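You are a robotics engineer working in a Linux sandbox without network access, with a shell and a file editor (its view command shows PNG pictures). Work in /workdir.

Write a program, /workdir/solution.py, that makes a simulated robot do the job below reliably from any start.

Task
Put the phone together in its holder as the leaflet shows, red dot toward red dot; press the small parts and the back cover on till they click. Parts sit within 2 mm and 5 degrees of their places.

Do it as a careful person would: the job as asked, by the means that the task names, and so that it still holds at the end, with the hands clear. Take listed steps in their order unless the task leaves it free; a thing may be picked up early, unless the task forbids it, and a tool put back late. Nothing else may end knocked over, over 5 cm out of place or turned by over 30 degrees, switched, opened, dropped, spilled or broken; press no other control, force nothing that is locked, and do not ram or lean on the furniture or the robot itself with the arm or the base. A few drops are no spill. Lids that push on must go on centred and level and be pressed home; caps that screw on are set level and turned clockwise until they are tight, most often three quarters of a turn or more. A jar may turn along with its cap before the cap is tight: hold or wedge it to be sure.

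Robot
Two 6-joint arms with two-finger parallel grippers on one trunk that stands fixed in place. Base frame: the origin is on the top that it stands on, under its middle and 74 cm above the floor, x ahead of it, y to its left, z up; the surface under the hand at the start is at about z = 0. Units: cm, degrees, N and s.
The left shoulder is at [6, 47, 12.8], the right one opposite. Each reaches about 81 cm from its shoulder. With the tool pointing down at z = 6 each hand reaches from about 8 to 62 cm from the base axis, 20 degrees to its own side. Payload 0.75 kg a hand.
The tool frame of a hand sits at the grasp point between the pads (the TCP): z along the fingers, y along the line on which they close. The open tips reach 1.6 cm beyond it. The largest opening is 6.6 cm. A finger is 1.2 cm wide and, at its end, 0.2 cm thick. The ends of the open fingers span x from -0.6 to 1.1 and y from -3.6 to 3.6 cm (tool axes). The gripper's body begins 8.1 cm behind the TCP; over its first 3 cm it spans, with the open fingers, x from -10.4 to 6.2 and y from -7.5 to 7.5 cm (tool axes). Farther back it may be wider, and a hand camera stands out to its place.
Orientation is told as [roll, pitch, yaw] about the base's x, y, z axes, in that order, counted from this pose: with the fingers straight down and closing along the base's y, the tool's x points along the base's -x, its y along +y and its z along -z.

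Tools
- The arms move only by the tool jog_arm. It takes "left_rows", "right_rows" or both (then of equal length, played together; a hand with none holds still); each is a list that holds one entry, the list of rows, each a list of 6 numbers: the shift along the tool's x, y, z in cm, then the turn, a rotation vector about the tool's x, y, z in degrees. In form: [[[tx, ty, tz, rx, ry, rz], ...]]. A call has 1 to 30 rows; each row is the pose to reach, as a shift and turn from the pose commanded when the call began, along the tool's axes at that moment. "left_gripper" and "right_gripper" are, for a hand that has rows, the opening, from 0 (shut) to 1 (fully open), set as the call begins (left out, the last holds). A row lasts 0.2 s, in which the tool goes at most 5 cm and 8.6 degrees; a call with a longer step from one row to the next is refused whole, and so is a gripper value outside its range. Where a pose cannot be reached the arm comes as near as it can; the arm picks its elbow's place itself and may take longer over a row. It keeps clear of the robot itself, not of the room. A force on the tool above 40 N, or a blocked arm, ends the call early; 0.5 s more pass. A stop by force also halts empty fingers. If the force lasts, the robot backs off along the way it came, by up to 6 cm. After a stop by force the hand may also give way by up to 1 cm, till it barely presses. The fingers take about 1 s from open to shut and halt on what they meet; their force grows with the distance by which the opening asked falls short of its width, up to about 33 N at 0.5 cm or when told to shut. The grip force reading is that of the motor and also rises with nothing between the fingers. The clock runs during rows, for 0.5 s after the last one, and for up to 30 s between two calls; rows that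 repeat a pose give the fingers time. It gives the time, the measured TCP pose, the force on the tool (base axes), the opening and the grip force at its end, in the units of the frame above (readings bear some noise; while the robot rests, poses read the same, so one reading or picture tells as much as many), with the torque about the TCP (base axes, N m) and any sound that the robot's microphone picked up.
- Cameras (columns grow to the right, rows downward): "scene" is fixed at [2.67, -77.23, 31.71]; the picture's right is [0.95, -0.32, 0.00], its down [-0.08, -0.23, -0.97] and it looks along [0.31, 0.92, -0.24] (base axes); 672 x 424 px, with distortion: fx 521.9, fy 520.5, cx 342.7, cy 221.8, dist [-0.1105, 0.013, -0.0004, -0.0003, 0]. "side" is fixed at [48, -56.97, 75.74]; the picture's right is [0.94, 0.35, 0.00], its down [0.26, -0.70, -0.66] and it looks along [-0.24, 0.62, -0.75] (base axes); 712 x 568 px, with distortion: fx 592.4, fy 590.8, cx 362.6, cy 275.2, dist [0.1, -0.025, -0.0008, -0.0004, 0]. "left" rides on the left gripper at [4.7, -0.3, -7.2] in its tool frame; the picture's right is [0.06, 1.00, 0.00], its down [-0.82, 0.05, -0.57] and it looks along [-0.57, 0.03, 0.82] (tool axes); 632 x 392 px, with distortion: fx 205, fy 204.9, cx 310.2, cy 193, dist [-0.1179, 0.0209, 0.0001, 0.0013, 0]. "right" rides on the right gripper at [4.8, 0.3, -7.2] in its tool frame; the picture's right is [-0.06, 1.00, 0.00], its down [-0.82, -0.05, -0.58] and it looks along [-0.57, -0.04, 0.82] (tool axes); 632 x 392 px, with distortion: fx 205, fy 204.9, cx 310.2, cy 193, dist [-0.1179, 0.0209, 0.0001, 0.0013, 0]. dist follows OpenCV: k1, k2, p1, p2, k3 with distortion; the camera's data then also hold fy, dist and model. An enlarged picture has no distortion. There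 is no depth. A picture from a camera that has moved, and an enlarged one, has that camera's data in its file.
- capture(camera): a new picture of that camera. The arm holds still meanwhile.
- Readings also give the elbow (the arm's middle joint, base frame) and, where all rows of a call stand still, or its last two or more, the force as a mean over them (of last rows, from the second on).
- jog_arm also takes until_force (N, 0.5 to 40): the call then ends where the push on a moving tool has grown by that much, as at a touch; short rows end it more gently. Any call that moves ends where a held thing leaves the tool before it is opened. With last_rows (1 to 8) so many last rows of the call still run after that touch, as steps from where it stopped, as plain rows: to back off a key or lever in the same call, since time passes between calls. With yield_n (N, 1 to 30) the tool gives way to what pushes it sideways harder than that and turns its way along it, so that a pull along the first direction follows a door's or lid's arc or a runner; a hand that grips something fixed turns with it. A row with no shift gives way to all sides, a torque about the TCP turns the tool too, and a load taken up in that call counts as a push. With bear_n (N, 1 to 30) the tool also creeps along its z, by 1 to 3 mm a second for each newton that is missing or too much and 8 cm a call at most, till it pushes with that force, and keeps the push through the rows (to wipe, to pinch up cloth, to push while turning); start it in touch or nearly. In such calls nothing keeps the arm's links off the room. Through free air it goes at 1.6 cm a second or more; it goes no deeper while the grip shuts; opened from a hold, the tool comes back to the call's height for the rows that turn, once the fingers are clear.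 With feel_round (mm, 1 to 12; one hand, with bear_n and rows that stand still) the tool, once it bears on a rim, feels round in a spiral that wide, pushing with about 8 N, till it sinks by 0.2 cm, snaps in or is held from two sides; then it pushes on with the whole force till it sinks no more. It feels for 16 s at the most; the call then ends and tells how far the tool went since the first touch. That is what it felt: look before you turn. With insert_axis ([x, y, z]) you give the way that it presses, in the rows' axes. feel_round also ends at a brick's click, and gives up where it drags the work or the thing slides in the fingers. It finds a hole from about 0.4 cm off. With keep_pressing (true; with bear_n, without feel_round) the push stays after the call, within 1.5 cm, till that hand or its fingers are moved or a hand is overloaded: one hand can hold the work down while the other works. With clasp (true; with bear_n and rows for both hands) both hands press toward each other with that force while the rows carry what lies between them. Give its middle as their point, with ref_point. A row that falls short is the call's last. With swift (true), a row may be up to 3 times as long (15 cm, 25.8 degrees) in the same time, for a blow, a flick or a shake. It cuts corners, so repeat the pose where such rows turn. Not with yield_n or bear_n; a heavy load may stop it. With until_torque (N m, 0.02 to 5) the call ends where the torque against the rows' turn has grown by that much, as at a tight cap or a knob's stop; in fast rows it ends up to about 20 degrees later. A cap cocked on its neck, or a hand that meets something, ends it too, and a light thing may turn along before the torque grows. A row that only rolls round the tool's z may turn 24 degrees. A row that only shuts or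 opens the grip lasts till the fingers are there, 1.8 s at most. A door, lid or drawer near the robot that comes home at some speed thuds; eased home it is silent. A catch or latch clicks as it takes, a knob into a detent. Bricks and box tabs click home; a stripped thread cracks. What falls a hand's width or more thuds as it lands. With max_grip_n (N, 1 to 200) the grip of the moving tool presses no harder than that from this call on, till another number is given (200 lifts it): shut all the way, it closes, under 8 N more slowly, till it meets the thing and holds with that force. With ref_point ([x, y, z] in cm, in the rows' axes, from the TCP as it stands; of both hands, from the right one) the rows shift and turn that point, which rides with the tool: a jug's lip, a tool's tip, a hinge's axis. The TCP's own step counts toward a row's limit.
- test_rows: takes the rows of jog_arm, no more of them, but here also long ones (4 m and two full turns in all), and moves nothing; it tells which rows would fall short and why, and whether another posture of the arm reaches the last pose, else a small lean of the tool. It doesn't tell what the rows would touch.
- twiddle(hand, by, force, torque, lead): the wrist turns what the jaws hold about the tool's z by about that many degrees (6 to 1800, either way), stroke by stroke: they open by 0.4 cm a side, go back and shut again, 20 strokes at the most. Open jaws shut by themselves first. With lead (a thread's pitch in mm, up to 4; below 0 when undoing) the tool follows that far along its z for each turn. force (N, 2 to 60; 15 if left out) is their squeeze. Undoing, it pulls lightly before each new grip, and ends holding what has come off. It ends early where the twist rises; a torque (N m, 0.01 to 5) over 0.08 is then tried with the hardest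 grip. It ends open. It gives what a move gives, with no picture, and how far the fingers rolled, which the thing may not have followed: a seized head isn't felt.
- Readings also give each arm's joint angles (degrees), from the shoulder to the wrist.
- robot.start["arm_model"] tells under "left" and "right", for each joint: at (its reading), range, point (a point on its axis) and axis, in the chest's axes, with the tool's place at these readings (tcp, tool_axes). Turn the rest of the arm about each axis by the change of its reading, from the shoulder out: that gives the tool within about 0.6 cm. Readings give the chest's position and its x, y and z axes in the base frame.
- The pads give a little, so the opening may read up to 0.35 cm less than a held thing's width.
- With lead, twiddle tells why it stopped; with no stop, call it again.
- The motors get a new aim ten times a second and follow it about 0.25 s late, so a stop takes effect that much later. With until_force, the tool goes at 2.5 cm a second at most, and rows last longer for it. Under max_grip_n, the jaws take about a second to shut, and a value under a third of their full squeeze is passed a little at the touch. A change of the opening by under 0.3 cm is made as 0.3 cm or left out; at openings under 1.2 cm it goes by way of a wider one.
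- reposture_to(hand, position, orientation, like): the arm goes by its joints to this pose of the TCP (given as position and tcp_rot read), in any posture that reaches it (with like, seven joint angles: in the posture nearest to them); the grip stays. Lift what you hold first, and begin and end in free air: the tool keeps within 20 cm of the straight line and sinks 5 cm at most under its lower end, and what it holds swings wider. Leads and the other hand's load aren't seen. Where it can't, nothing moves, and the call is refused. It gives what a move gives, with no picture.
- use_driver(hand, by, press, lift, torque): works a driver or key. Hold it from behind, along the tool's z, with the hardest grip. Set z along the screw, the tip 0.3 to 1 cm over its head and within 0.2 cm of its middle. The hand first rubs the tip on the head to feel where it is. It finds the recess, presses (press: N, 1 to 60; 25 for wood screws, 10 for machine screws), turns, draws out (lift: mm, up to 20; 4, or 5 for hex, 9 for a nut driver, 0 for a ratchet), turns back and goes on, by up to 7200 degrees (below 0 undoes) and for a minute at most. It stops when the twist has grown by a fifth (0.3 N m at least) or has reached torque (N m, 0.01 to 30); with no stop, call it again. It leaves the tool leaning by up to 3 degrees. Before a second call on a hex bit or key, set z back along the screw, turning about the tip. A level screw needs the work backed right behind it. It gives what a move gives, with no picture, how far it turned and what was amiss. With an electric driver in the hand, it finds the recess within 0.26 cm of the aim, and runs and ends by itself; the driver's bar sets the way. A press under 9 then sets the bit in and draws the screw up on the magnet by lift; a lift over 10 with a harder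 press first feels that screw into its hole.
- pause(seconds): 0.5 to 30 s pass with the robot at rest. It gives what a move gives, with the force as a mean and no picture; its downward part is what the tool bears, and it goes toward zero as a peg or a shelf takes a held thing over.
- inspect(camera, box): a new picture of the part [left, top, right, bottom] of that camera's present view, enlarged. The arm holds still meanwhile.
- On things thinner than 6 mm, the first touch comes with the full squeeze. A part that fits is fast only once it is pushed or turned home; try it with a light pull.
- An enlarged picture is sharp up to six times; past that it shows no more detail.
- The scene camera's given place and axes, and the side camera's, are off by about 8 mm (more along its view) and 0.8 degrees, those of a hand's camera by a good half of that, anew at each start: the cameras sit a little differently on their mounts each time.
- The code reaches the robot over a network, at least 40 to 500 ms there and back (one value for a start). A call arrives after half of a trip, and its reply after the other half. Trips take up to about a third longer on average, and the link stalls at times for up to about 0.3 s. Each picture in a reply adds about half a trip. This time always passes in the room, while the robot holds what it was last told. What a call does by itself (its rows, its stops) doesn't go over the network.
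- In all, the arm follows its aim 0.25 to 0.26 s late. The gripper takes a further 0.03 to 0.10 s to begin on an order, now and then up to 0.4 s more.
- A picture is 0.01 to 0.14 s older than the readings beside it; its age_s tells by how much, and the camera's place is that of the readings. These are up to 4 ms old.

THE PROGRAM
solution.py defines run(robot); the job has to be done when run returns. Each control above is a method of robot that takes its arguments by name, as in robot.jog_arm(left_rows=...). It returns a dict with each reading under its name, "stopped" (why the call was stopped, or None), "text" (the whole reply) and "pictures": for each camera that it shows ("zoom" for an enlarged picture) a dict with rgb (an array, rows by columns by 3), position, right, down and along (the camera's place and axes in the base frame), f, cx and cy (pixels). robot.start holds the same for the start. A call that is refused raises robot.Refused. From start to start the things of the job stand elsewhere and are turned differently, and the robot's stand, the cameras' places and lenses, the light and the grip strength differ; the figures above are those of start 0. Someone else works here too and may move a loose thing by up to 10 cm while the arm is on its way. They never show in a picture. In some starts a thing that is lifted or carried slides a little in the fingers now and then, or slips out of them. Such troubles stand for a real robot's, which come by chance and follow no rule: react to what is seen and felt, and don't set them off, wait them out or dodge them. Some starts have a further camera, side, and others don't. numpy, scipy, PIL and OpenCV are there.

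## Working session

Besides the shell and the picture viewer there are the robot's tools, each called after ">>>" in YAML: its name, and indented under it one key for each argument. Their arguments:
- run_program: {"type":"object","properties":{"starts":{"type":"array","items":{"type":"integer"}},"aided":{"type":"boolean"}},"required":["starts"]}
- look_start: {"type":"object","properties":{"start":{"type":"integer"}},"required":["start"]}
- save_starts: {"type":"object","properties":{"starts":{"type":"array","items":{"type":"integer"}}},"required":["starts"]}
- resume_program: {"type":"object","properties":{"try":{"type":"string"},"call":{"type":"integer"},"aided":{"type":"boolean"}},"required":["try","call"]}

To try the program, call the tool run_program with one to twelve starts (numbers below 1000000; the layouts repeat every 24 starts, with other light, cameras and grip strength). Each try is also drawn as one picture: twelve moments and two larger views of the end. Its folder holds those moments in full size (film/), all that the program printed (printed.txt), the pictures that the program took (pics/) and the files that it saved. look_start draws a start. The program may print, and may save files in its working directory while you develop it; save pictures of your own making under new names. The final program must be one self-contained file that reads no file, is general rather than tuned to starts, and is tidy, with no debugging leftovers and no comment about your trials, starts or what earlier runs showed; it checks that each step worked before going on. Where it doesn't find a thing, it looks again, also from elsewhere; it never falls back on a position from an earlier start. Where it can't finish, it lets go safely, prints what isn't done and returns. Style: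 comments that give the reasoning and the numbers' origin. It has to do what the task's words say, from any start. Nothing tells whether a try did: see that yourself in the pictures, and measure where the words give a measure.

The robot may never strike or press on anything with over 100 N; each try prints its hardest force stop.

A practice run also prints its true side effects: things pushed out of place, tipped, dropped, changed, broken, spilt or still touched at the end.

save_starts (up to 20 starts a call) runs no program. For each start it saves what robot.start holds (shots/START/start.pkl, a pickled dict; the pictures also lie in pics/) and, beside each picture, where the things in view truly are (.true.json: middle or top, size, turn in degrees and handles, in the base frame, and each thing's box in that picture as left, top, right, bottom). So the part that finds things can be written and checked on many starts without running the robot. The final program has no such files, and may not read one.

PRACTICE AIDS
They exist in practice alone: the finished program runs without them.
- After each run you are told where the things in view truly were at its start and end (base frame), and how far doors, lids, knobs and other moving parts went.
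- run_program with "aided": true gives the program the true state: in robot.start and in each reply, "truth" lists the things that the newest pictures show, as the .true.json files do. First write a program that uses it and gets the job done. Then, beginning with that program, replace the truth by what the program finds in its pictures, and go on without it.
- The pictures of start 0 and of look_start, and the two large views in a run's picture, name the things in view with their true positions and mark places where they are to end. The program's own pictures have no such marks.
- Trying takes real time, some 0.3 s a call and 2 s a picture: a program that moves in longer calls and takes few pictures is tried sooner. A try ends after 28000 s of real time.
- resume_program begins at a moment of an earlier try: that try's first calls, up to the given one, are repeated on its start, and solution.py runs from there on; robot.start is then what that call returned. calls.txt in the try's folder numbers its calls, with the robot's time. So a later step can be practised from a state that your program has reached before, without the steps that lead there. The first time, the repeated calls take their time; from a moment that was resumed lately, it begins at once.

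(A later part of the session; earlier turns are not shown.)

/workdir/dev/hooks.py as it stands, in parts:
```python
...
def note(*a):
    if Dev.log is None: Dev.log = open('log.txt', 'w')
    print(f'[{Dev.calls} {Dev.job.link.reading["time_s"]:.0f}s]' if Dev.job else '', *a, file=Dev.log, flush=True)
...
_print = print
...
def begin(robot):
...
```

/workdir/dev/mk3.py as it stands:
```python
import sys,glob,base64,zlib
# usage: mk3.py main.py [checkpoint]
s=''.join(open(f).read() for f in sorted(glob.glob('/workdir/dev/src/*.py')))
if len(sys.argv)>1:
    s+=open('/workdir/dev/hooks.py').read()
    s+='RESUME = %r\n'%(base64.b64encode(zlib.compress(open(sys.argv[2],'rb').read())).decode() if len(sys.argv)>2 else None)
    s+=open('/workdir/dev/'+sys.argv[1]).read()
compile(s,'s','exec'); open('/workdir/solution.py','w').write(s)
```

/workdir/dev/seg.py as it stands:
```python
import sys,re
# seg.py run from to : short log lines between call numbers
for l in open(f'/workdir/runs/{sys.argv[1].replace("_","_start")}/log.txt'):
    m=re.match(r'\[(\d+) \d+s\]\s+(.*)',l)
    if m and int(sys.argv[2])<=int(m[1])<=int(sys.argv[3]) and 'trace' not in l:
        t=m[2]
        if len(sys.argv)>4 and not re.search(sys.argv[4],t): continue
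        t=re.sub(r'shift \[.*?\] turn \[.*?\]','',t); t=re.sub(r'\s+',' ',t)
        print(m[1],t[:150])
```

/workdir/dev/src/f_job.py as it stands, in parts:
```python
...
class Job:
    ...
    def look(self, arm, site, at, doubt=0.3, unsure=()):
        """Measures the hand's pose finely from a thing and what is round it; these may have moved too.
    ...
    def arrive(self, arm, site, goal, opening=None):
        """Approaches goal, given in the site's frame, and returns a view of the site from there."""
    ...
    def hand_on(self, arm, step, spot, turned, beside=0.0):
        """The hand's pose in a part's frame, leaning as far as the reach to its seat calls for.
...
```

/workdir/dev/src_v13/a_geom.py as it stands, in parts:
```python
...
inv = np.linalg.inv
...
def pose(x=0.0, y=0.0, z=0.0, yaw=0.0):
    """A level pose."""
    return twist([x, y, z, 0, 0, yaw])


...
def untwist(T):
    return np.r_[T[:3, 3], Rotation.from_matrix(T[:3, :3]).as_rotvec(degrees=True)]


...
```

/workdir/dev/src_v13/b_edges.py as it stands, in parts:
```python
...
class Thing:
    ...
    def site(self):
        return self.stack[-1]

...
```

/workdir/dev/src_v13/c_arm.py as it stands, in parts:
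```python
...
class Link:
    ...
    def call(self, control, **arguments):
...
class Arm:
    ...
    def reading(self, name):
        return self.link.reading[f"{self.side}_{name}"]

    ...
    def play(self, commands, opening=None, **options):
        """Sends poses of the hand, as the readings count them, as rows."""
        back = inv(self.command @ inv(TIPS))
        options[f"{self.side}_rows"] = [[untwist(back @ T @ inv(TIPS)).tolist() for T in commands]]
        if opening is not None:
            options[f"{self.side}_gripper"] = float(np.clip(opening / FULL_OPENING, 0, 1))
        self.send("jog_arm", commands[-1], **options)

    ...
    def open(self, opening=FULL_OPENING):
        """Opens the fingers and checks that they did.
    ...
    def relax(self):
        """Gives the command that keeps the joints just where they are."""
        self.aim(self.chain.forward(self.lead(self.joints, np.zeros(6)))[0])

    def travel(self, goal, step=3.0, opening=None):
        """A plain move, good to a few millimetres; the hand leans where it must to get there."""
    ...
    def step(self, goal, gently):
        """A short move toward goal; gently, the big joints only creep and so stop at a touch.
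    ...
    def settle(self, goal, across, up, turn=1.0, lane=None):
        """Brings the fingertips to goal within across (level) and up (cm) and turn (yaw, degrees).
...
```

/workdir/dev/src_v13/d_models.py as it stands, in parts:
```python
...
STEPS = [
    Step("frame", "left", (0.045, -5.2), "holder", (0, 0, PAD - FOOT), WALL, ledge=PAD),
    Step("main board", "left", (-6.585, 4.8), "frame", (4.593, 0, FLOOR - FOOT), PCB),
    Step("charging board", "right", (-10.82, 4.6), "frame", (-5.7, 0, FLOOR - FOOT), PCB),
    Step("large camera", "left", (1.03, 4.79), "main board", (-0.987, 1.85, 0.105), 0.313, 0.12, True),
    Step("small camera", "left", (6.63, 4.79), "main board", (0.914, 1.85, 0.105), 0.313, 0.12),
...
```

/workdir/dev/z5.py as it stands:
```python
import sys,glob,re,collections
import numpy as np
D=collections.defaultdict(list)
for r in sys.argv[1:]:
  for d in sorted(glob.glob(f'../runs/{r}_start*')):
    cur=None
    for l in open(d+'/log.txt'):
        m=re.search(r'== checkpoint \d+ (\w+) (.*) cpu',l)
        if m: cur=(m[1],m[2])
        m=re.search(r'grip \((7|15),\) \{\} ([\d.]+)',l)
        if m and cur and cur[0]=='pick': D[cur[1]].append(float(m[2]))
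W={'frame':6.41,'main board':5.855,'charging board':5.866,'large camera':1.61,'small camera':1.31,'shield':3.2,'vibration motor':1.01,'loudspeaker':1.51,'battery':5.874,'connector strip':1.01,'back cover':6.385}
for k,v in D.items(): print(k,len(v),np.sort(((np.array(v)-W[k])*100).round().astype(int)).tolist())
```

View /workdir/dev/m.png

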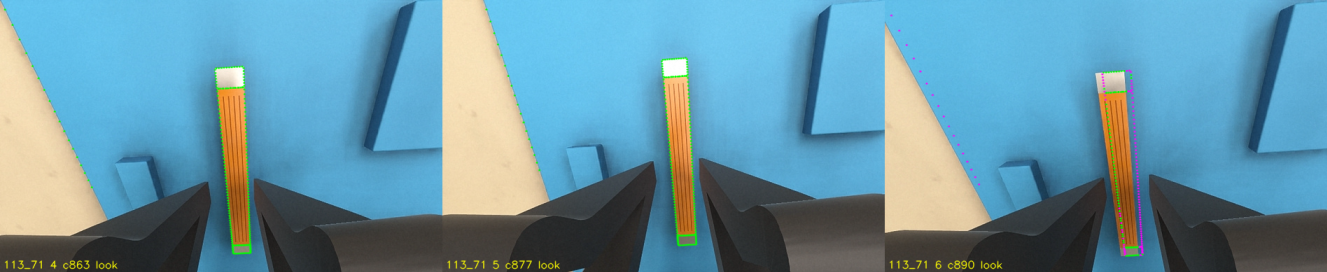

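```bash
cd /workdir/dev; sed -e "s/grip \\\\((7|15),\\\\) \\\\{\\\\} (\[\\\\d.\]+)/grip \\\\((7|15),\\\\) \\\\{\\\\} [\\\\d.]+ ([\\\\d.]+)/" -e 's/((np.array(v)-W\[k\])\*100)/np.array(v)/' z5.py > z7.py; python3 z7.py 105 110
```

```text
frame 26 [12, 12, 12, 12, 12, 13, 13, 13, 13, 13, 13, 13, 13, 13, 13, 13, 13, 13, 14, 14, 14, 14, 14, 15, 16, 17]
main board 24 [12, 12, 12, 12, 12, 12, 13, 13, 13, 13, 13, 13, 13, 14, 14, 16, 16, 16, 16, 16, 16, 16, 16, 17]
charging board 24 [12, 12, 12, 12, 13, 13, 13, 13, 13, 13, 13, 13, 13, 13, 13, 14, 14, 15, 16, 16, 16, 16, 16, 16]
large camera 24 [4, 4, 4, 5, 5, 5, 5, 5, 5, 5, 5, 5, 5, 6, 7, 7, 8, 8, 8, 8, 8, 8, 9, 9]
small camera 24 [5, 5, 5, 5, 5, 5, 5, 5, 5, 6, 6, 7, 7, 7, 7, 8, 8, 8, 8, 8, 8, 8, 8, 10]
shield 24 [5, 5, 5, 5, 6, 6, 6, 6, 6, 6, 7, 7, 7, 7, 7, 7, 7, 8, 9, 9, 9, 9, 9, 9]
vibration motor 24 [5, 5, 7, 12, 12, 14, 14, 14, 15, 15, 16, 16, 16, 16, 17, 17, 17, 17, 17, 18, 18, 18, 19, 19]
loudspeaker 24 [5, 5, 5, 6, 6, 6, 6, 6, 6, 6, 6, 8, 8, 8, 8, 8, 8, 8, 8, 8, 8, 9, 9, 9]
battery 25 [12, 12, 12, 12, 12, 13, 13, 13, 13, 13, 14, 14, 15, 15, 16, 16, 16, 16, 16, 16, 16, 16, 16, 16, 17]
connector strip 27 [4, 5, 5, 6, 8, 8, 11, 11, 12, 12, 12, 14, 15, 15, 16, 16, 16, 17, 17, 17, 17, 18, 18, 18, 19, 19, 22]
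back cover 23 [12, 12, 12, 12, 12, 13, 13, 13, 13, 13, 13, 13, 13, 13, 13, 13, 13, 14, 14, 14, 15, 15, 16]
```

```bash
cd /workdir/dev; cat > r2.py <<'E'
def run(robot):
    job=begin(robot); step=STEPS[9]; arm=job.arms['right']; part=job.things[step.name]; site=part.site
    rng=np.random.default_rng(1); res={}
    grip=job.hand_on(arm,step,(0,0,0),False,0.15)
    at=lambda z,y=0,g=grip: part.pose@pose(0,y,z)@g
    job.arrive(arm,site,inv(site.pose)@at(0),2.0); arm.travel(at(1.3),1.5); job.look(arm,site,part)
    now=lambda: '%.2f/%.0f'%(arm.reading('opening'),arm.reading('gripper_force'))
    rest=lambda t=.5: (job.link.call('pause',seconds=t),now())[1]
    for i in range(NT):
        v=VARS[i%len(VARS)]; z=-.7
        arm.settle(at(.5),.1,.15); part.play=[.15,.15,.01,.5,.5,2]; job.look(arm,site,part,.2)
        if part.share<.6: _print('lost'); break
        o=untwist(inv(pose(5.2,2.2,1.4))@part.local); part.home=part.local
        y=-.5*o[1]
        arm.settle(at(-.2),.12,.15); arm.settle(at(z,y),.1,.06); arm.relax()
        a=(inv(part.pose)@arm.pose)[:3,3]; out=[]
        for ask,N in v:
            arm.play([arm.command]*3,ask,max_grip_n=N); out+=[now(),rest(1.0),'|']
        op=arm.reading('opening'); b=(inv(part.pose)@arm.pose)[:3,3]
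        note('TRIAL %2d %s z %.2f %.2f y %5.2f %5.2f  strip y %5.2f'%(i,v,a[2],b[2],a[1],b[1],o[1]),*out,'<<<'*(op<.875))
        res.setdefault(v,[]).append(now())
        if op<.76: break
        arm.open(2.0)
    for v in res: _print(v,*res[v])
NT=24
VARS=[((.86,200),),((.76,200),),((.66,200),),((.76,7),),((1.25,200),(0,7)),((.86,200),(0,7)),((0,7),),((1.3,200),(.8,200))]
E
python3 mk3.py r2.py ../runs/110_start71/cp_820.pkl
```

```text
(no output)
```

>>> resume_program:
  try: "110_start71"
  call: 820

```text
start 71: the program ran to its end; ended at 1560 s after 378 calls; force stops 0; side effects: none; picture: runs/114_start71/film.png
truly, at the start (base frame, cm): phone frame middle [24.8, 21.9, 1.8], turned -82.0 degrees; main board middle [33.8, 29.8, 1.5], turned -82.0 degrees; charging board middle [37.8, -13.4, 1.6], turned -84.0 degrees; phone battery middle [29.7, -33.8, 1.6], turned -84.0 degrees; large camera middle [34.8, 22.2, 1.6], turned -82.0 degrees; small camera middle [35.5, 16.7, 1.6], turned -82.0 degrees; loudspeaker middle [36.0, -19.0, 1.6], turned -84.0 degrees; vibration motor middle [40.7, -18.5, 1.6], turned -84.0 degrees; board shield middle [41.9, -29.1, 1.4], turned -84.0 degrees; connector strip middle [37.1, -29.6, 1.3], turned -84.0 degrees; back cover middle [28.2, -20.1, 1.5], turned -84.0 degrees; blue parts board middle [34.3, -24.7, 0.7], turned -84.0 degrees; blue parts board middle [29.9, 22.6, 0.7], turned -82.0 degrees; leaflet middle [60.1, -2.6, 13.3], turned -82.0 degrees
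truly, at the end (base frame, cm): phone frame middle [28.9, -1.5, 2.4], turned -90.0 degrees; main board middle [28.8, -6.2, 2.4], turned -90.0 degrees; charging board middle [28.8, 4.1, 2.4], turned -90.0 degrees; phone battery middle [28.9, -0.5, 2.5], turned -90.0 degrees; large camera middle [30.7, -5.2, 2.6], turned -90.0 degrees; small camera middle [30.7, -7.1, 2.6], turned -88.0 degrees; loudspeaker middle [27.4, 4.0, 2.5], turned -90.0 degrees; vibration motor middle [30.4, 4.0, 2.5], turned -90.0 degrees; board shield middle [27.2, -5.8, 2.5], turned -90.0 degrees; connector strip middle [37.2, -29.3, 1.3], turned -84.0 degrees; back cover middle [28.2, -20.1, 1.5], turned -84.0 degrees; blue parts board middle [34.4, -24.6, 0.7], turned -84.0 degrees; blue parts board middle [29.9, 22.6, 0.7], turned -82.0 degrees; leaflet middle [60.1, -2.6, 13.3], turned -82.0 degrees
((0.86, 200),) 0.89/1 0.89/17 0.95/7
((0.76, 200),) 0.89/20 0.84/17 0.89/20
((0.66, 200),) 0.89/21 0.89/20 0.89/20
((0.76, 7),) 0.95/7 0.95/7 0.92/17
((1.25, 200), (0, 7)) 0.92/17 0.92/18 0.89/20
((0.86, 200), (0, 7)) 0.97/5 0.97/5 0.95/4
((0, 7),) 0.92/15 0.92/12 0.92/7
((1.3, 200), (0.8, 200)) 0.89/18 0.89/18 0.92/19
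```

```bash
cd /workdir/dev; python3 seg.py 114_71 820 2000 TRIAL | cut -d' ' -f3- | sed 's/z -.*strip y//' | sort -k2,5
```

```text
22 ((0, 7),)  0.02 0.92/8 0.92/7 | 
6 ((0, 7),)  0.08 0.92/15 0.92/15 | 
14 ((0, 7),)  0.09 0.92/12 0.92/12 | 
18 ((0.66, 200),)  0.05 0.89/21 0.89/20 | 
2 ((0.66, 200),)  0.05 0.89/21 0.89/21 | 
10 ((0.66, 200),)  0.11 0.89/20 0.89/20 | 
1 ((0.76, 200),)  -0.12 0.89/20 0.89/20 | 
9 ((0.76, 200),)  0.02 0.84/17 0.84/17 | <<<
17 ((0.76, 200),)  0.08 0.89/20 0.89/20 | 
11 ((0.76, 7),)  -0.01 0.95/7 0.95/7 | 
19 ((0.76, 7),)  0.01 0.92/17 0.92/17 | 
3 ((0.76, 7),)  0.05 0.95/8 0.95/7 | 
13 ((0.86, 200), (0, 7))  0.06 0.97/5 0.97/5 | 0.97/5 0.97/5 | 
21 ((0.86, 200), (0, 7))  0.06 0.95/5 0.95/5 | 0.95/4 0.95/4 | 
5 ((0.86, 200), (0, 7))  0.06 0.97/5 0.97/5 | 0.97/5 0.97/5 | 
0 ((0.86, 200),)  -0.01 0.89/1 0.89/1 | 
8 ((0.86, 200),)  0.01 0.89/17 0.89/17 | 
16 ((0.86, 200),)  0.05 0.95/7 0.95/7 | 
12 ((1.25, 200), (0, 7))  0.05 1.24/0 1.24/0 | 0.92/18 0.92/18 | 
20 ((1.25, 200), (0, 7))  0.07 1.22/0 1.22/0 | 0.89/20 0.89/20 | 
4 ((1.25, 200), (0, 7))  0.05 1.24/0 1.24/0 | 0.92/17 0.92/17 | 
15 ((1.3, 200), (0.8, 200))  0.07 1.32/0 1.32/0 | 0.89/18 0.89/18 | 
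23 ((1.3, 200), (0.8, 200))  0.07 1.32/0 1.32/0 | 0.92/18 0.92/19 | 
7 ((1.3, 200), (0.8, 200))  0.04 1.32/0 1.32/0 | 0.89/18 0.89/18 | 
```

```bash
cd /workdir/dev; cp good_112.py /workdir/solution.py; wc -l /workdir/solution.py; ls; ls src; cat mk3.py; cat r2.py
```

```text
1405 /workdir/solution.py
a10.py
a11.py
a12.py
a13.py
a14.py
a15.py
a16.py
a17.py
a18.py
a19.py
a2.py
a20.py
a3.py
a3b.py
a4.py
a5.py
a6.py
a7.py
a8.py
a9.py
an.py
an2.py
an3.py
an4.py
b1.py
b2.py
b3.py
ba.py
c1.py
c2.py
c3.py
c4.py
c5.py
cal_f.py
cal_m.py
cal_tab.py
chk.py
e1.py
e10.py
e11.py
e12.py
e13.py
e14.py
e15.py
e16.py
e17.py
e18.py
e19.py
e2.py
e20.py
e3.py
e4.py
e5.py
e6.py
e7.py
e8.py
e9.py
el.py
el2.py
good_112.py
gp.py
hooks.py
k.py
kin.py
layouts.pkl
leaf.png
lg.sh
lib.py
lib0.py
m.png
m0.py
m0.txt
m1.png
m1.py
mk.sh
mk2.sh
mk3.py
mont.py
mont_left0.png
mont_left1.png
mont_right0.png
mont_right1.png
mont_scene0.png
mont_scene1.png
mont_side0.png
mont_side1.png
mounts.pkl
ov.py
ovm.py
params.json
ped.py
plot.py
poses.pkl
r1.py
r2.py
r3.py
r4.py
r5.py
r6.py
r7.py
r8.py
rect.py
seg.py
src
src_v10
src_v11
src_v12
src_v13
src_v3
src_v5
src_v6
src_v7
src_v8
src_v9
sum.py
t1.py
t2.py
t3.py
t4.py
t5.py
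t6.py
t7.py
t8.py
v1.py
v2.py
v3.py
wide.py
z.py
z2.py
z3.py
z4.py
z5.py
z6.py
z7.py
a_geom.py
b_edges.py
c_arm.py
d_models.py
e_find.py
f_job.py
import sys,glob,base64,zlib
# usage: mk3.py main.py [checkpoint]
s=''.join(open(f).read() for f in sorted(glob.glob('/workdir/dev/src/*.py')))
if len(sys.argv)>1:
    s+=open('/workdir/dev/hooks.py').read()
    s+='RESUME = %r\n'%(base64.b64encode(zlib.compress(open(sys.argv[2],'rb').read())).decode() if len(sys.argv)>2 else None)
    s+=open('/workdir/dev/'+sys.argv[1]).read()
compile(s,'s','exec'); open('/workdir/solution.py','w').write(s)
def run(robot):
    job=begin(robot); step=STEPS[9]; arm=job.arms['right']; part=job.things[step.name]; site=part.site
    rng=np.random.default_rng(1); res={}
    grip=job.hand_on(arm,step,(0,0,0),False,0.15)
    at=lambda z,y=0,g=grip: part.pose@pose(0,y,z)@g
    job.arrive(arm,site,inv(site.pose)@at(0),2.0); arm.travel(at(1.3),1.5); job.look(arm,site,part)
    now=lambda: '%.2f/%.0f'%(arm.reading('opening'),arm.reading('gripper_force'))
    rest=lambda t=.5: (job.link.call('pause',seconds=t),now())[1]
    for i in range(NT):
        v=VARS[i%len(VARS)]; z=-.7
        arm.settle(at(.5),.1,.15); part.play=[.15,.15,.01,.5,.5,2]; job.look(arm,site,part,.2)
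        if part.share<.6: _print('lost'); break
        o=untwist(inv(pose(5.2,2.2,1.4))@part.local); part.home=part.local
        y=-.5*o[1]
        arm.settle(at(-.2),.12,.15); arm.settle(at(z,y),.1,.06); arm.relax()
        a=(inv(part.pose)@arm.pose)[:3,3]; out=[]
        for ask,N in v:
            arm.play([arm.command]*3,ask,max_grip_n=N); out+=[now(),rest(1.0),'|']
        op=arm.reading('opening'); b=(inv(part.pose)@arm.pose)[:3,3]
        note('TRIAL %2d %s z %.2f %.2f y %5.2f %5.2f  strip y %5.2f'%(i,v,a[2],b[2],a[1],b[1],o[1]),*out,'<<<'*(op<.875))
        res.setdefault(v,[]).append(now())
        if op<.76: break
        arm.open(2.0)
    for v in res: _print(v,*res[v])
NT=24
VARS=[((.86,200),),((.76,200),),((.66,200),),((.76,7),),((1.25,200),(0,7)),((.86,200),(0,7)),((0,7),),((1.3,200),(.8,200))]
```

```bash
cd /workdir/dev; cat src/c_arm.py
```

```text
# ---------------------------------------------------------------- the arms

# The hand frame sits midway between the fingertips' ends, z up and y along the closing line. The
# tips reach 1.6 cm beyond the TCP and span the tool's x from -0.6 to 1.1 cm.
TIPS = DOWN @ pose(x=-0.25, z=-1.6)
FULL_OPENING = 6.6
# From shoulder to wrist the straight arm measures 60.6 cm. Fine work keeps the elbow bent by 35
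# degrees, plain moves by 25.
EASY_STRETCH, FULL_STRETCH = 57.8, 59.2
STIFFNESS = np.array([4.4, 4.4, 4.4, 1.5, 1.5, 1.5])  # N m a degree, measured by pressing on the table


def finger(side, opening, length):
    """The silhouette of a fingertip as the hand camera sees it, in the hand frame.

    It runs down the outer edge on the camera's side, round the 1.0 x 0.16 cm end and up the far
    inner edge. The slopes were measured in pictures at several openings.
    """
    corners = np.array([[-0.5 - 0.201 * length, 0.157 + 0.456 * length, length],
                        [-0.5, 0.157, 0], [-0.5, 0, 0], [0.5, 0, 0],
                        [0.5 + 0.346 * length, 0.096 * length, length]])
    return (corners + [0, opening / 2 - 0.009, 0]) * [1, side, 1]


def fingers(opening):
    edges = []
    for side in (1, -1):
        corners = finger(side, opening, 2.0)[::side]
        edges += [Edge(a, b, DARK, 0.08) for a, b in zip(corners, corners[1:])]
    return Shape(edges)


def lowest(hand, opening=0.0):
    """The height of the fingertips' lowest corner."""
    return rectangle(hand, 0.5, opening / 2)[:, 2].min()


class Chain:
    """An arm's six joints, from the model that the robot gives."""

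    JOINTS = [0, 1, 3, 4, 5, 6]  # the third of the seven is fixed

    def __init__(self, model, chest):
        self.at = np.array(model["at"])[self.JOINTS]
        self.points = apply(chest, model["point"])[self.JOINTS]
        axes = np.array(model["axis"])[self.JOINTS] @ chest[:3, :3].T
        self.axes = axes / np.linalg.norm(axes, axis=1, keepdims=True)
        self.hand = chest @ frame_of(model["tcp"], model["tool_axes"]) @ TIPS
        self.shoulder, self.wrist = self.points[1], apply(inv(self.hand), self.points[4])

    def forward(self, joints):
        """The hand's pose, and how it shifts (cm) and turns (degrees) per degree of each joint."""
        T, axes, points = np.eye(4), [], []
        for axis, point, angle in zip(self.axes, self.points, joints - self.at):
            axes.append(T[:3, :3] @ axis)
            points.append(apply(T, point))
            T = T @ pose(*point) @ twist([0, 0, 0, *axis * angle]) @ pose(*-point)
        T = T @ self.hand
        return T, np.c_[np.radians(np.cross(axes, T[:3, 3] - points)), axes].T

    def solve(self, goal, joints):
        for _ in range(30):
            T, slopes = self.forward(joints)
            miss = np.r_[goal[:3, 3] - T[:3, 3], untwist(goal @ inv(T))[3:]]
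            step = np.linalg.lstsq(slopes, miss, rcond=1e-4)[0]
            joints = joints + step * min(1, 20 / (np.abs(step).max() + 1e-9))
            if np.abs(miss).max() < 1e-4:
                break
        return joints


class Trouble(Exception):
    """A step did not work out."""


class Link:
    """The robot's controls; it keeps the newest readings and whether a catch was heard to take."""

    def __init__(self, robot):
        self.robot, self.reading, self.clicked, self.calm = robot, robot.start, False, True

    def call(self, control, **arguments):
        try:
            reply = getattr(self.robot, control)(**arguments)
        except self.robot.Refused as refusal:
            raise Trouble(f"{control} was refused: {refusal}") from None
        if "left_position" in reply:
            self.reading, self.calm = reply, control == "pause"
        # A catch snaps as it takes and pops as it comes undone.
        for sound in re.findall("snap|click|pop", str(reply.get("heard"))):
            self.clicked = sound != "pop"
        return reply

    def rest(self):
        """Waits for the wrist to stop swinging; a picture brings no readings of its own."""
        if not self.calm:
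            self.call("pause", seconds=0.5)


class Arm:
    """An arm with its hand camera. Goals are true poses of the hand frame in the world.

    The readings come from the motors and are off by millimetres and degrees. Each look at known
    things measures that error (shift and turn), which then holds near that pose.
    """

    def __init__(self, link, side):
        start = link.robot.start
        self.link, self.side, self.sign = link, side, 1 if side == "left" else -1
        model = start["arm_model"][side]
        self.chain = Chain(model, pose(*np.subtract(self.reading("position"), model["tcp"])))
        self.lens = start["pictures"][side]
        camera = frame_of(self.lens["position"], [self.lens[k] for k in ("right", "down", "along")])
        self.mount = inv(self.read) @ camera
        self.shift, self.turn, self.errors = np.zeros(3), np.eye(4), {}
        self.command, self.toggle, self.landed, self.bias = self.read, 0, False, np.zeros((2, 3))

    # ---- readings

    def reading(self, name):
        return self.link.reading[f"{self.side}_{name}"]

    @property
    def read(self):
        T = pose(*self.reading("position"))
        T[:3, :3] = Rotation.from_euler("xyz", self.reading("tcp_rot"), degrees=True).as_matrix()
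        return T @ DOWN @ TIPS

    @property
    def pose(self):
        return self.to_true(self.read)

    @property
    def joints(self):
        """The joint angles, refined by the pose, which is given with more digits."""
        joints, read = np.array(self.reading("joint angles"))[Chain.JOINTS], self.read
        T, slopes = self.chain.forward(joints)
        miss = np.r_[read[:3, 3] - T[:3, 3], untwist(read @ inv(T))[3:]]
        # The readings scatter by 0.03 degrees for a joint, 0.01 cm and 0.05 degrees for the pose.
        noise = np.diag(np.square([0.01] * 3 + [0.05] * 3)) / 0.03 ** 2
        return joints + slopes.T @ np.linalg.solve(slopes @ slopes.T + noise, miss)

    def to_true(self, read):
        return pose(*read[:3, 3] + self.shift) @ self.turn @ pose(*-read[:3, 3]) @ read

    def to_read(self, true):
        return pose(*true[:3, 3] - self.shift) @ inv(self.turn) @ pose(*-true[:3, 3]) @ true

    def correct(self, views, site):
        """Takes in that a site appears away from its home in these views: it is the hand that is off."""
        back, site.local = site.home @ inv(site.local), site.home
        read, true = self.read, back @ self.pose
        self.shift = true[:3, 3] - read[:3, 3]
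        self.turn = frame_of([0, 0, 0], read[:3, :3] @ true[:3, :3].T)
        self.errors.setdefault(site.name, []).append((true, self.shift, self.turn))
        for view in views:
            view.pose = back @ view.pose

    def recall(self, site, goal):
        """Takes up the error that was measured nearest to goal; a degree of lean counts as 2 mm."""
        def distance(sample):
            return np.linalg.norm((sample[0] - goal)[:3, 2:], axis=0) @ [11, 1]

        if site.name in self.errors:
            _, self.shift, self.turn = min(self.errors[site.name][::-1], key=distance)

    # ---- pictures

    def picture(self, points=None):
        """A picture enlarged to hold these points of the world, or the whole one."""
        self.link.rest()
        height, width = self.lens["rgb"].shape[:2]
        box = [0, 0, width, height]
        if points is not None:
            local = apply(inv(self.pose @ self.mount), points)
            flat = local[:, :2] / np.maximum(local[:, 2:], 0.5 * np.hypot(*local[:, :2].T)[:, None])
            k1, k2 = self.lens["dist"][:2]
            r2 = (flat ** 2).sum(1, keepdims=True)
            pixels = flat * (1 + k1 * r2 + k2 * r2 ** 2) * self.lens["f"]
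            pixels += [self.lens["cx"], self.lens["cy"]]
            # Below the fingertips, at two thirds of the height, the camera sees only the room.
            pixels = np.clip(pixels, 0, [width, 0.66 * height])
            low, high = pixels.min(0), pixels.max(0)
            half = np.clip(max((high - low) / [width, height]), 1 / 6, 1) * np.array([width, height]) / 2
            middle = np.clip((low + high) / 2, half, [width, height] - half)
            box = [int(round(v)) for v in (*middle - half, *middle + half)]
        reply = self.link.call("inspect", camera=self.side, box=box)
        view = View(reply["pictures"]["zoom"], self.pose @ self.mount)
        for side in (1, -1):
            # From 1.2 cm above its tip, a finger and the gripper fill the picture out to its side.
            corners = np.vstack([finger(side, self.reading("opening"), 1.2)[:-1],
                                 finger(side, self.reading("opening"), 8.0)[-1]])
            corners = np.vstack([corners, corners[[-1, 0]] + [0, 40 * side, 0]])
            outline = view.project(apply(self.pose, corners)).round().astype(np.int32)
            cv2.fillPoly(view.masked, [outline], 1)
        view.masked = cv2.dilate(view.masked, np.ones((7, 7), np.uint8))
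        return view

    def calibrate(self):
        """Finds the camera's true place on the hand from the fingertips in its pictures."""
        self.open()
        tips = np.vstack([finger(side, FULL_OPENING, 1.0) for side in (1, -1)])
        seen = Thing("fingers", fingers(self.reading("opening")), None, np.eye(4))
        for close, reaches in ((False, (1.5, 1, 0.6, 0.3, 0.15)), (True, (0.2, 0.1, 0.05, 0.03, 0.03))):
            view = self.picture(apply(self.pose @ seen.local, tips) if close else None)
            view.masked[:], view.pose = 0, self.mount
            # The mount is off by up to 1 cm along the camera's view, 0.5 cm across and 0.5 degrees.
            share = fit([view], [seen], {seen: ([1, 1, 2, 0.5, 0.5, 0.5], self.mount)}, reaches)
        self.mount = inv(seen.local) @ self.mount
        return share > 0.8

    # ---- moves

    def send(self, control, command, **arguments):
        stopped = self.link.call(control, **arguments)["stopped"]
        self.command = self.read if stopped else command
        if stopped:
            raise Trouble(f"the {self.side} arm was stopped: {stopped}")

    def play(self, commands, opening=None, **options):
        """Sends poses of the hand, as the readings count them, as rows."""
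        back = inv(self.command @ inv(TIPS))
        options[f"{self.side}_rows"] = [[untwist(back @ T @ inv(TIPS)).tolist() for T in commands]]
        if opening is not None:
            options[f"{self.side}_gripper"] = float(np.clip(opening / FULL_OPENING, 0, 1))
        self.send("jog_arm", commands[-1], **options)

    def shut(self, squeeze=15):
        self.play([self.command] * 3, 0, max_grip_n=squeeze)

    def open(self, opening=FULL_OPENING):
        """Opens the fingers and checks that they did.

        A change of under 0.3 cm may be left out; a harder squeeze first makes it a bigger one.
        """
        for again in (False, True):
            if again:
                self.shut(30)
            self.play([self.command] * 3, opening)
            if self.reading("opening") > min(opening, FULL_OPENING) - 0.15:
                return
        raise Trouble(f"the {self.side} fingers do not open")

    def aim(self, command):
        """Sends a pose outright. Unlike rows, which count from the last command, it cannot drift."""
        tcp = command @ inv(TIPS) @ DOWN
        self.send("reposture_to", command, hand=self.side, position=tcp[:3, 3].tolist(),
                  orientation=Rotation.from_matrix(tcp[:3, :3]).as_euler("xyz", True).tolist(),
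                  like=self.reading("joint angles"))

    def wound(self, T):
        """The wrist's turn for a pose: its yaw, counted from the direction of the arm."""
        outward = T[:2, 3] - self.chain.shoulder[:2]
        return wrap(yaw_of(T) - np.degrees(np.arctan2(outward[1], outward[0])))

    def stretch(self, goal):
        return np.linalg.norm(apply(self.to_read(goal), self.chain.wrist) - self.chain.shoulder)

    def lean_for(self, goal, axis, stretch):
        """The least turn about an axis of the hand frame that brings goal within reach."""
        for angle in np.arange(0, 45, 0.5):
            for lean in (twist([0, 0, 0, *np.multiply(axis, sign * angle)]) for sign in (1, -1)):
                if self.stretch(goal @ lean) < stretch:
                    return lean
        raise Trouble(f"the {self.side} arm cannot reach {goal[:3, 3].round()}")

    def glide(self, command, step, opening=None):
        """Takes the command along a straight line, step cm and 7 degrees a row at most."""
        start = self.command
        # The wrist cannot turn through 180 degrees, so the hand takes the way that avoids it.
        winding = self.wound(command) - self.wound(start)
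        turn = winding + wrap(yaw_of(command) - yaw_of(start) - winding)
        run = command[:3, 3] - start[:3, 3]
        lean = untwist(inv(pose(yaw=turn) @ start) @ command)[3:]
        count = int(np.ceil(max(np.linalg.norm(run) / step, (abs(turn) + np.linalg.norm(lean)) / 7, 1)))
        rows = [pose(*start[:3, 3] + s * run, s * turn) @ pose(*-start[:3, 3]) @ start
                @ twist([0, 0, 0, *s * lean]) for s in np.arange(1, count + 1) / count]
        # A row's turn is a rotation vector from the call's start, so a call turns under 180 degrees.
        for first in range(0, count, 24):
            self.play(rows[first:first + 24] + rows[-1:] * 2 * (first + 24 >= count), opening)

    def lead(self, joints, change):
        """The command under which the joints, from where they are, go on by change (degrees).

        The command has to carry the arm's weight and then to overcome most of the friction; inside
        the friction a joint still creeps by about 4 % of its lead each second. The values were
        measured in free air. The shoulder's grow with the reach, which is its lift per degree.
        """
        lift = self.chain.forward(joints + change)[1][2, 1]
        sag = np.array([0, 1.3 * lift, -0.47, 0, -0.05, 0])
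        rub = np.array([0.26, 0.2 - 0.4 * lift, 0.25, 0.05, 0.05, 0.15])
        return joints + change + sag + rub * np.tanh(change / 0.06)

    def relax(self):
        """Gives the command that keeps the joints just where they are."""
        self.aim(self.chain.forward(self.lead(self.joints, np.zeros(6)))[0])

    def travel(self, goal, step=3.0, opening=None):
        """A plain move, good to a few millimetres; the hand leans where it must to get there."""
        sideways = np.cross([0, 0, 1], goal[:3, 3] - self.chain.shoulder) @ goal[:3, :3]
        goal = goal @ self.lean_for(goal, sideways / np.linalg.norm(sideways), FULL_STRETCH)
        joints = self.joints
        guess = joints + np.eye(6)[5] * (self.wound(self.to_read(goal)) - self.wound(self.read))
        change = self.chain.solve(self.to_read(goal), guess) - joints
        self.glide(self.chain.forward(self.lead(joints, change))[0], step, opening)

    def miss(self, goal):
        """The shift and turn that the fingertips lack to goal, in the base's axes."""
        target, read = self.to_read(goal), self.read
        return np.r_[target[:3, 3] - read[:3, 3], untwist(target @ inv(read))[3:]]

    def step(self, goal, gently):
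        """A short move toward goal; gently, the big joints only creep and so stop at a touch.

        Every new command lands the loose wrist anew, with a scatter of about 0.6 mm at the tips,
        but one within 1.3 mm of the last is ignored. The shoulder has friction to spare, so its
        command takes turns being 1.1 mm high and low, which it does not follow.
        """
        joints = self.joints
        change = self.chain.solve(self.to_read(goal), joints) - joints
        slopes = self.chain.forward(joints)[1][[0, 1, 5, 2]]
        if gently:
            # The wrist makes up for the miss in x, y and yaw, and the shoulder for the height.
            miss = self.miss(goal)[[0, 1, 5, 2]]
            shoulder = np.linalg.solve(slopes[:, [1, 3, 4, 5]], miss)[0]
            change[:3] = np.clip([change[0], shoulder, change[2] / 10], -0.03, [0.03, 0.07, 0.03])
            change[1] = max(change[1], 0.6 * shoulder)
            change[3:] = np.linalg.solve(slopes[:3, 3:], miss[:3])
            if self.landed:
                self.bias[self.toggle] += 0.35 * change[3:]
        else:
            self.bias = np.zeros((2, 3))
        self.toggle, self.landed = 1 - self.toggle, gently
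        aim = self.lead(joints, change)
        aim[1] += 0.22 * (self.toggle - 0.5) / slopes[3, 1]
        aim[3:] += self.bias[self.toggle]
        self.aim(self.chain.forward(aim)[0])

    def settle(self, goal, across, up, turn=1.0, lane=None):
        """Brings the fingertips to goal within across (level) and up (cm) and turn (yaw, degrees).

        It steps till the wrist happens to land well. With a lane (cm) it goes gently: within that
        of the line to goal it keeps the command and lets the shoulder creep on. Returns whether it
        got there; it gives up where something under the hand stops it.
        """
        left, best, idle, self.landed = np.inf, np.inf, 0, False
        for _ in range(120):
            miss = self.miss(goal)
            level, fall = np.hypot(*miss[:2]), abs(miss[2])
            if abs(miss[5]) < turn and level < across and fall < up:
                return True
            idle = (idle + 1) * (miss[2] < -up and fall > best - 0.02)
            best = min(best, fall) if idle else fall
            if idle > 12:
                break
            if lane and abs(miss[5]) < turn and level < lane and up < fall < left - 0.012:
                self.link.call("pause", seconds=float(np.clip(40 * fall, 1.5, 3)))
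                left, self.landed = fall, False
            else:
                self.step(goal, bool(lane))
                left = np.inf
        return False

    def bearing(self, joints, force):
        """The command under which the hand, with its joints here, bears straight down with force (N).

        A command that simply lay lower would push sideways half as hard, since the wrist is softer
        than the shoulder. So each joint gets the lead that its own share of the load calls for.
        """
        share = -np.degrees(self.chain.forward(joints)[1][2]) / 100 / STIFFNESS
        return self.chain.forward(self.lead(joints, force * share))[0]

    def bear(self, joints, *forces):
        self.play([self.bearing(joints, force) for force in forces])

    def push(self):
        """Bears down harder and harder till something clicks, then lets off."""
        joints = self.joints
        for force in range(4, 36, 3):  # push fits take up to 30 N, and the robot stops at 40
            self.bear(joints, force, force)
            if self.link.clicked:
                break
        self.bear(joints, 0.6 * force, 0.3 * force, 0)

    def drag(self, shift, force):
        """Bears down with force (N) and draws what is under the fingertips along by shift (cm, level)."""
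        joints, way, pull = self.joints, shift / np.linalg.norm(shift), np.zeros(2)
        self.bear(joints, force, force, force)
        start = self.read[:2, 3]
        for _ in range(12):
            left = start + shift - self.read[:2, 3]
            if left @ way < 0.02 or self.link.clicked:
                break
            pull += 0.6 * left + 0.08 * way
            self.play([pose(*pull) @ self.bearing(joints, force)] * 2)
        # The sideways pull goes first, or it would draw the thing on as the weight comes off.
        self.bear(self.joints, force, force, force / 2, 0)
```

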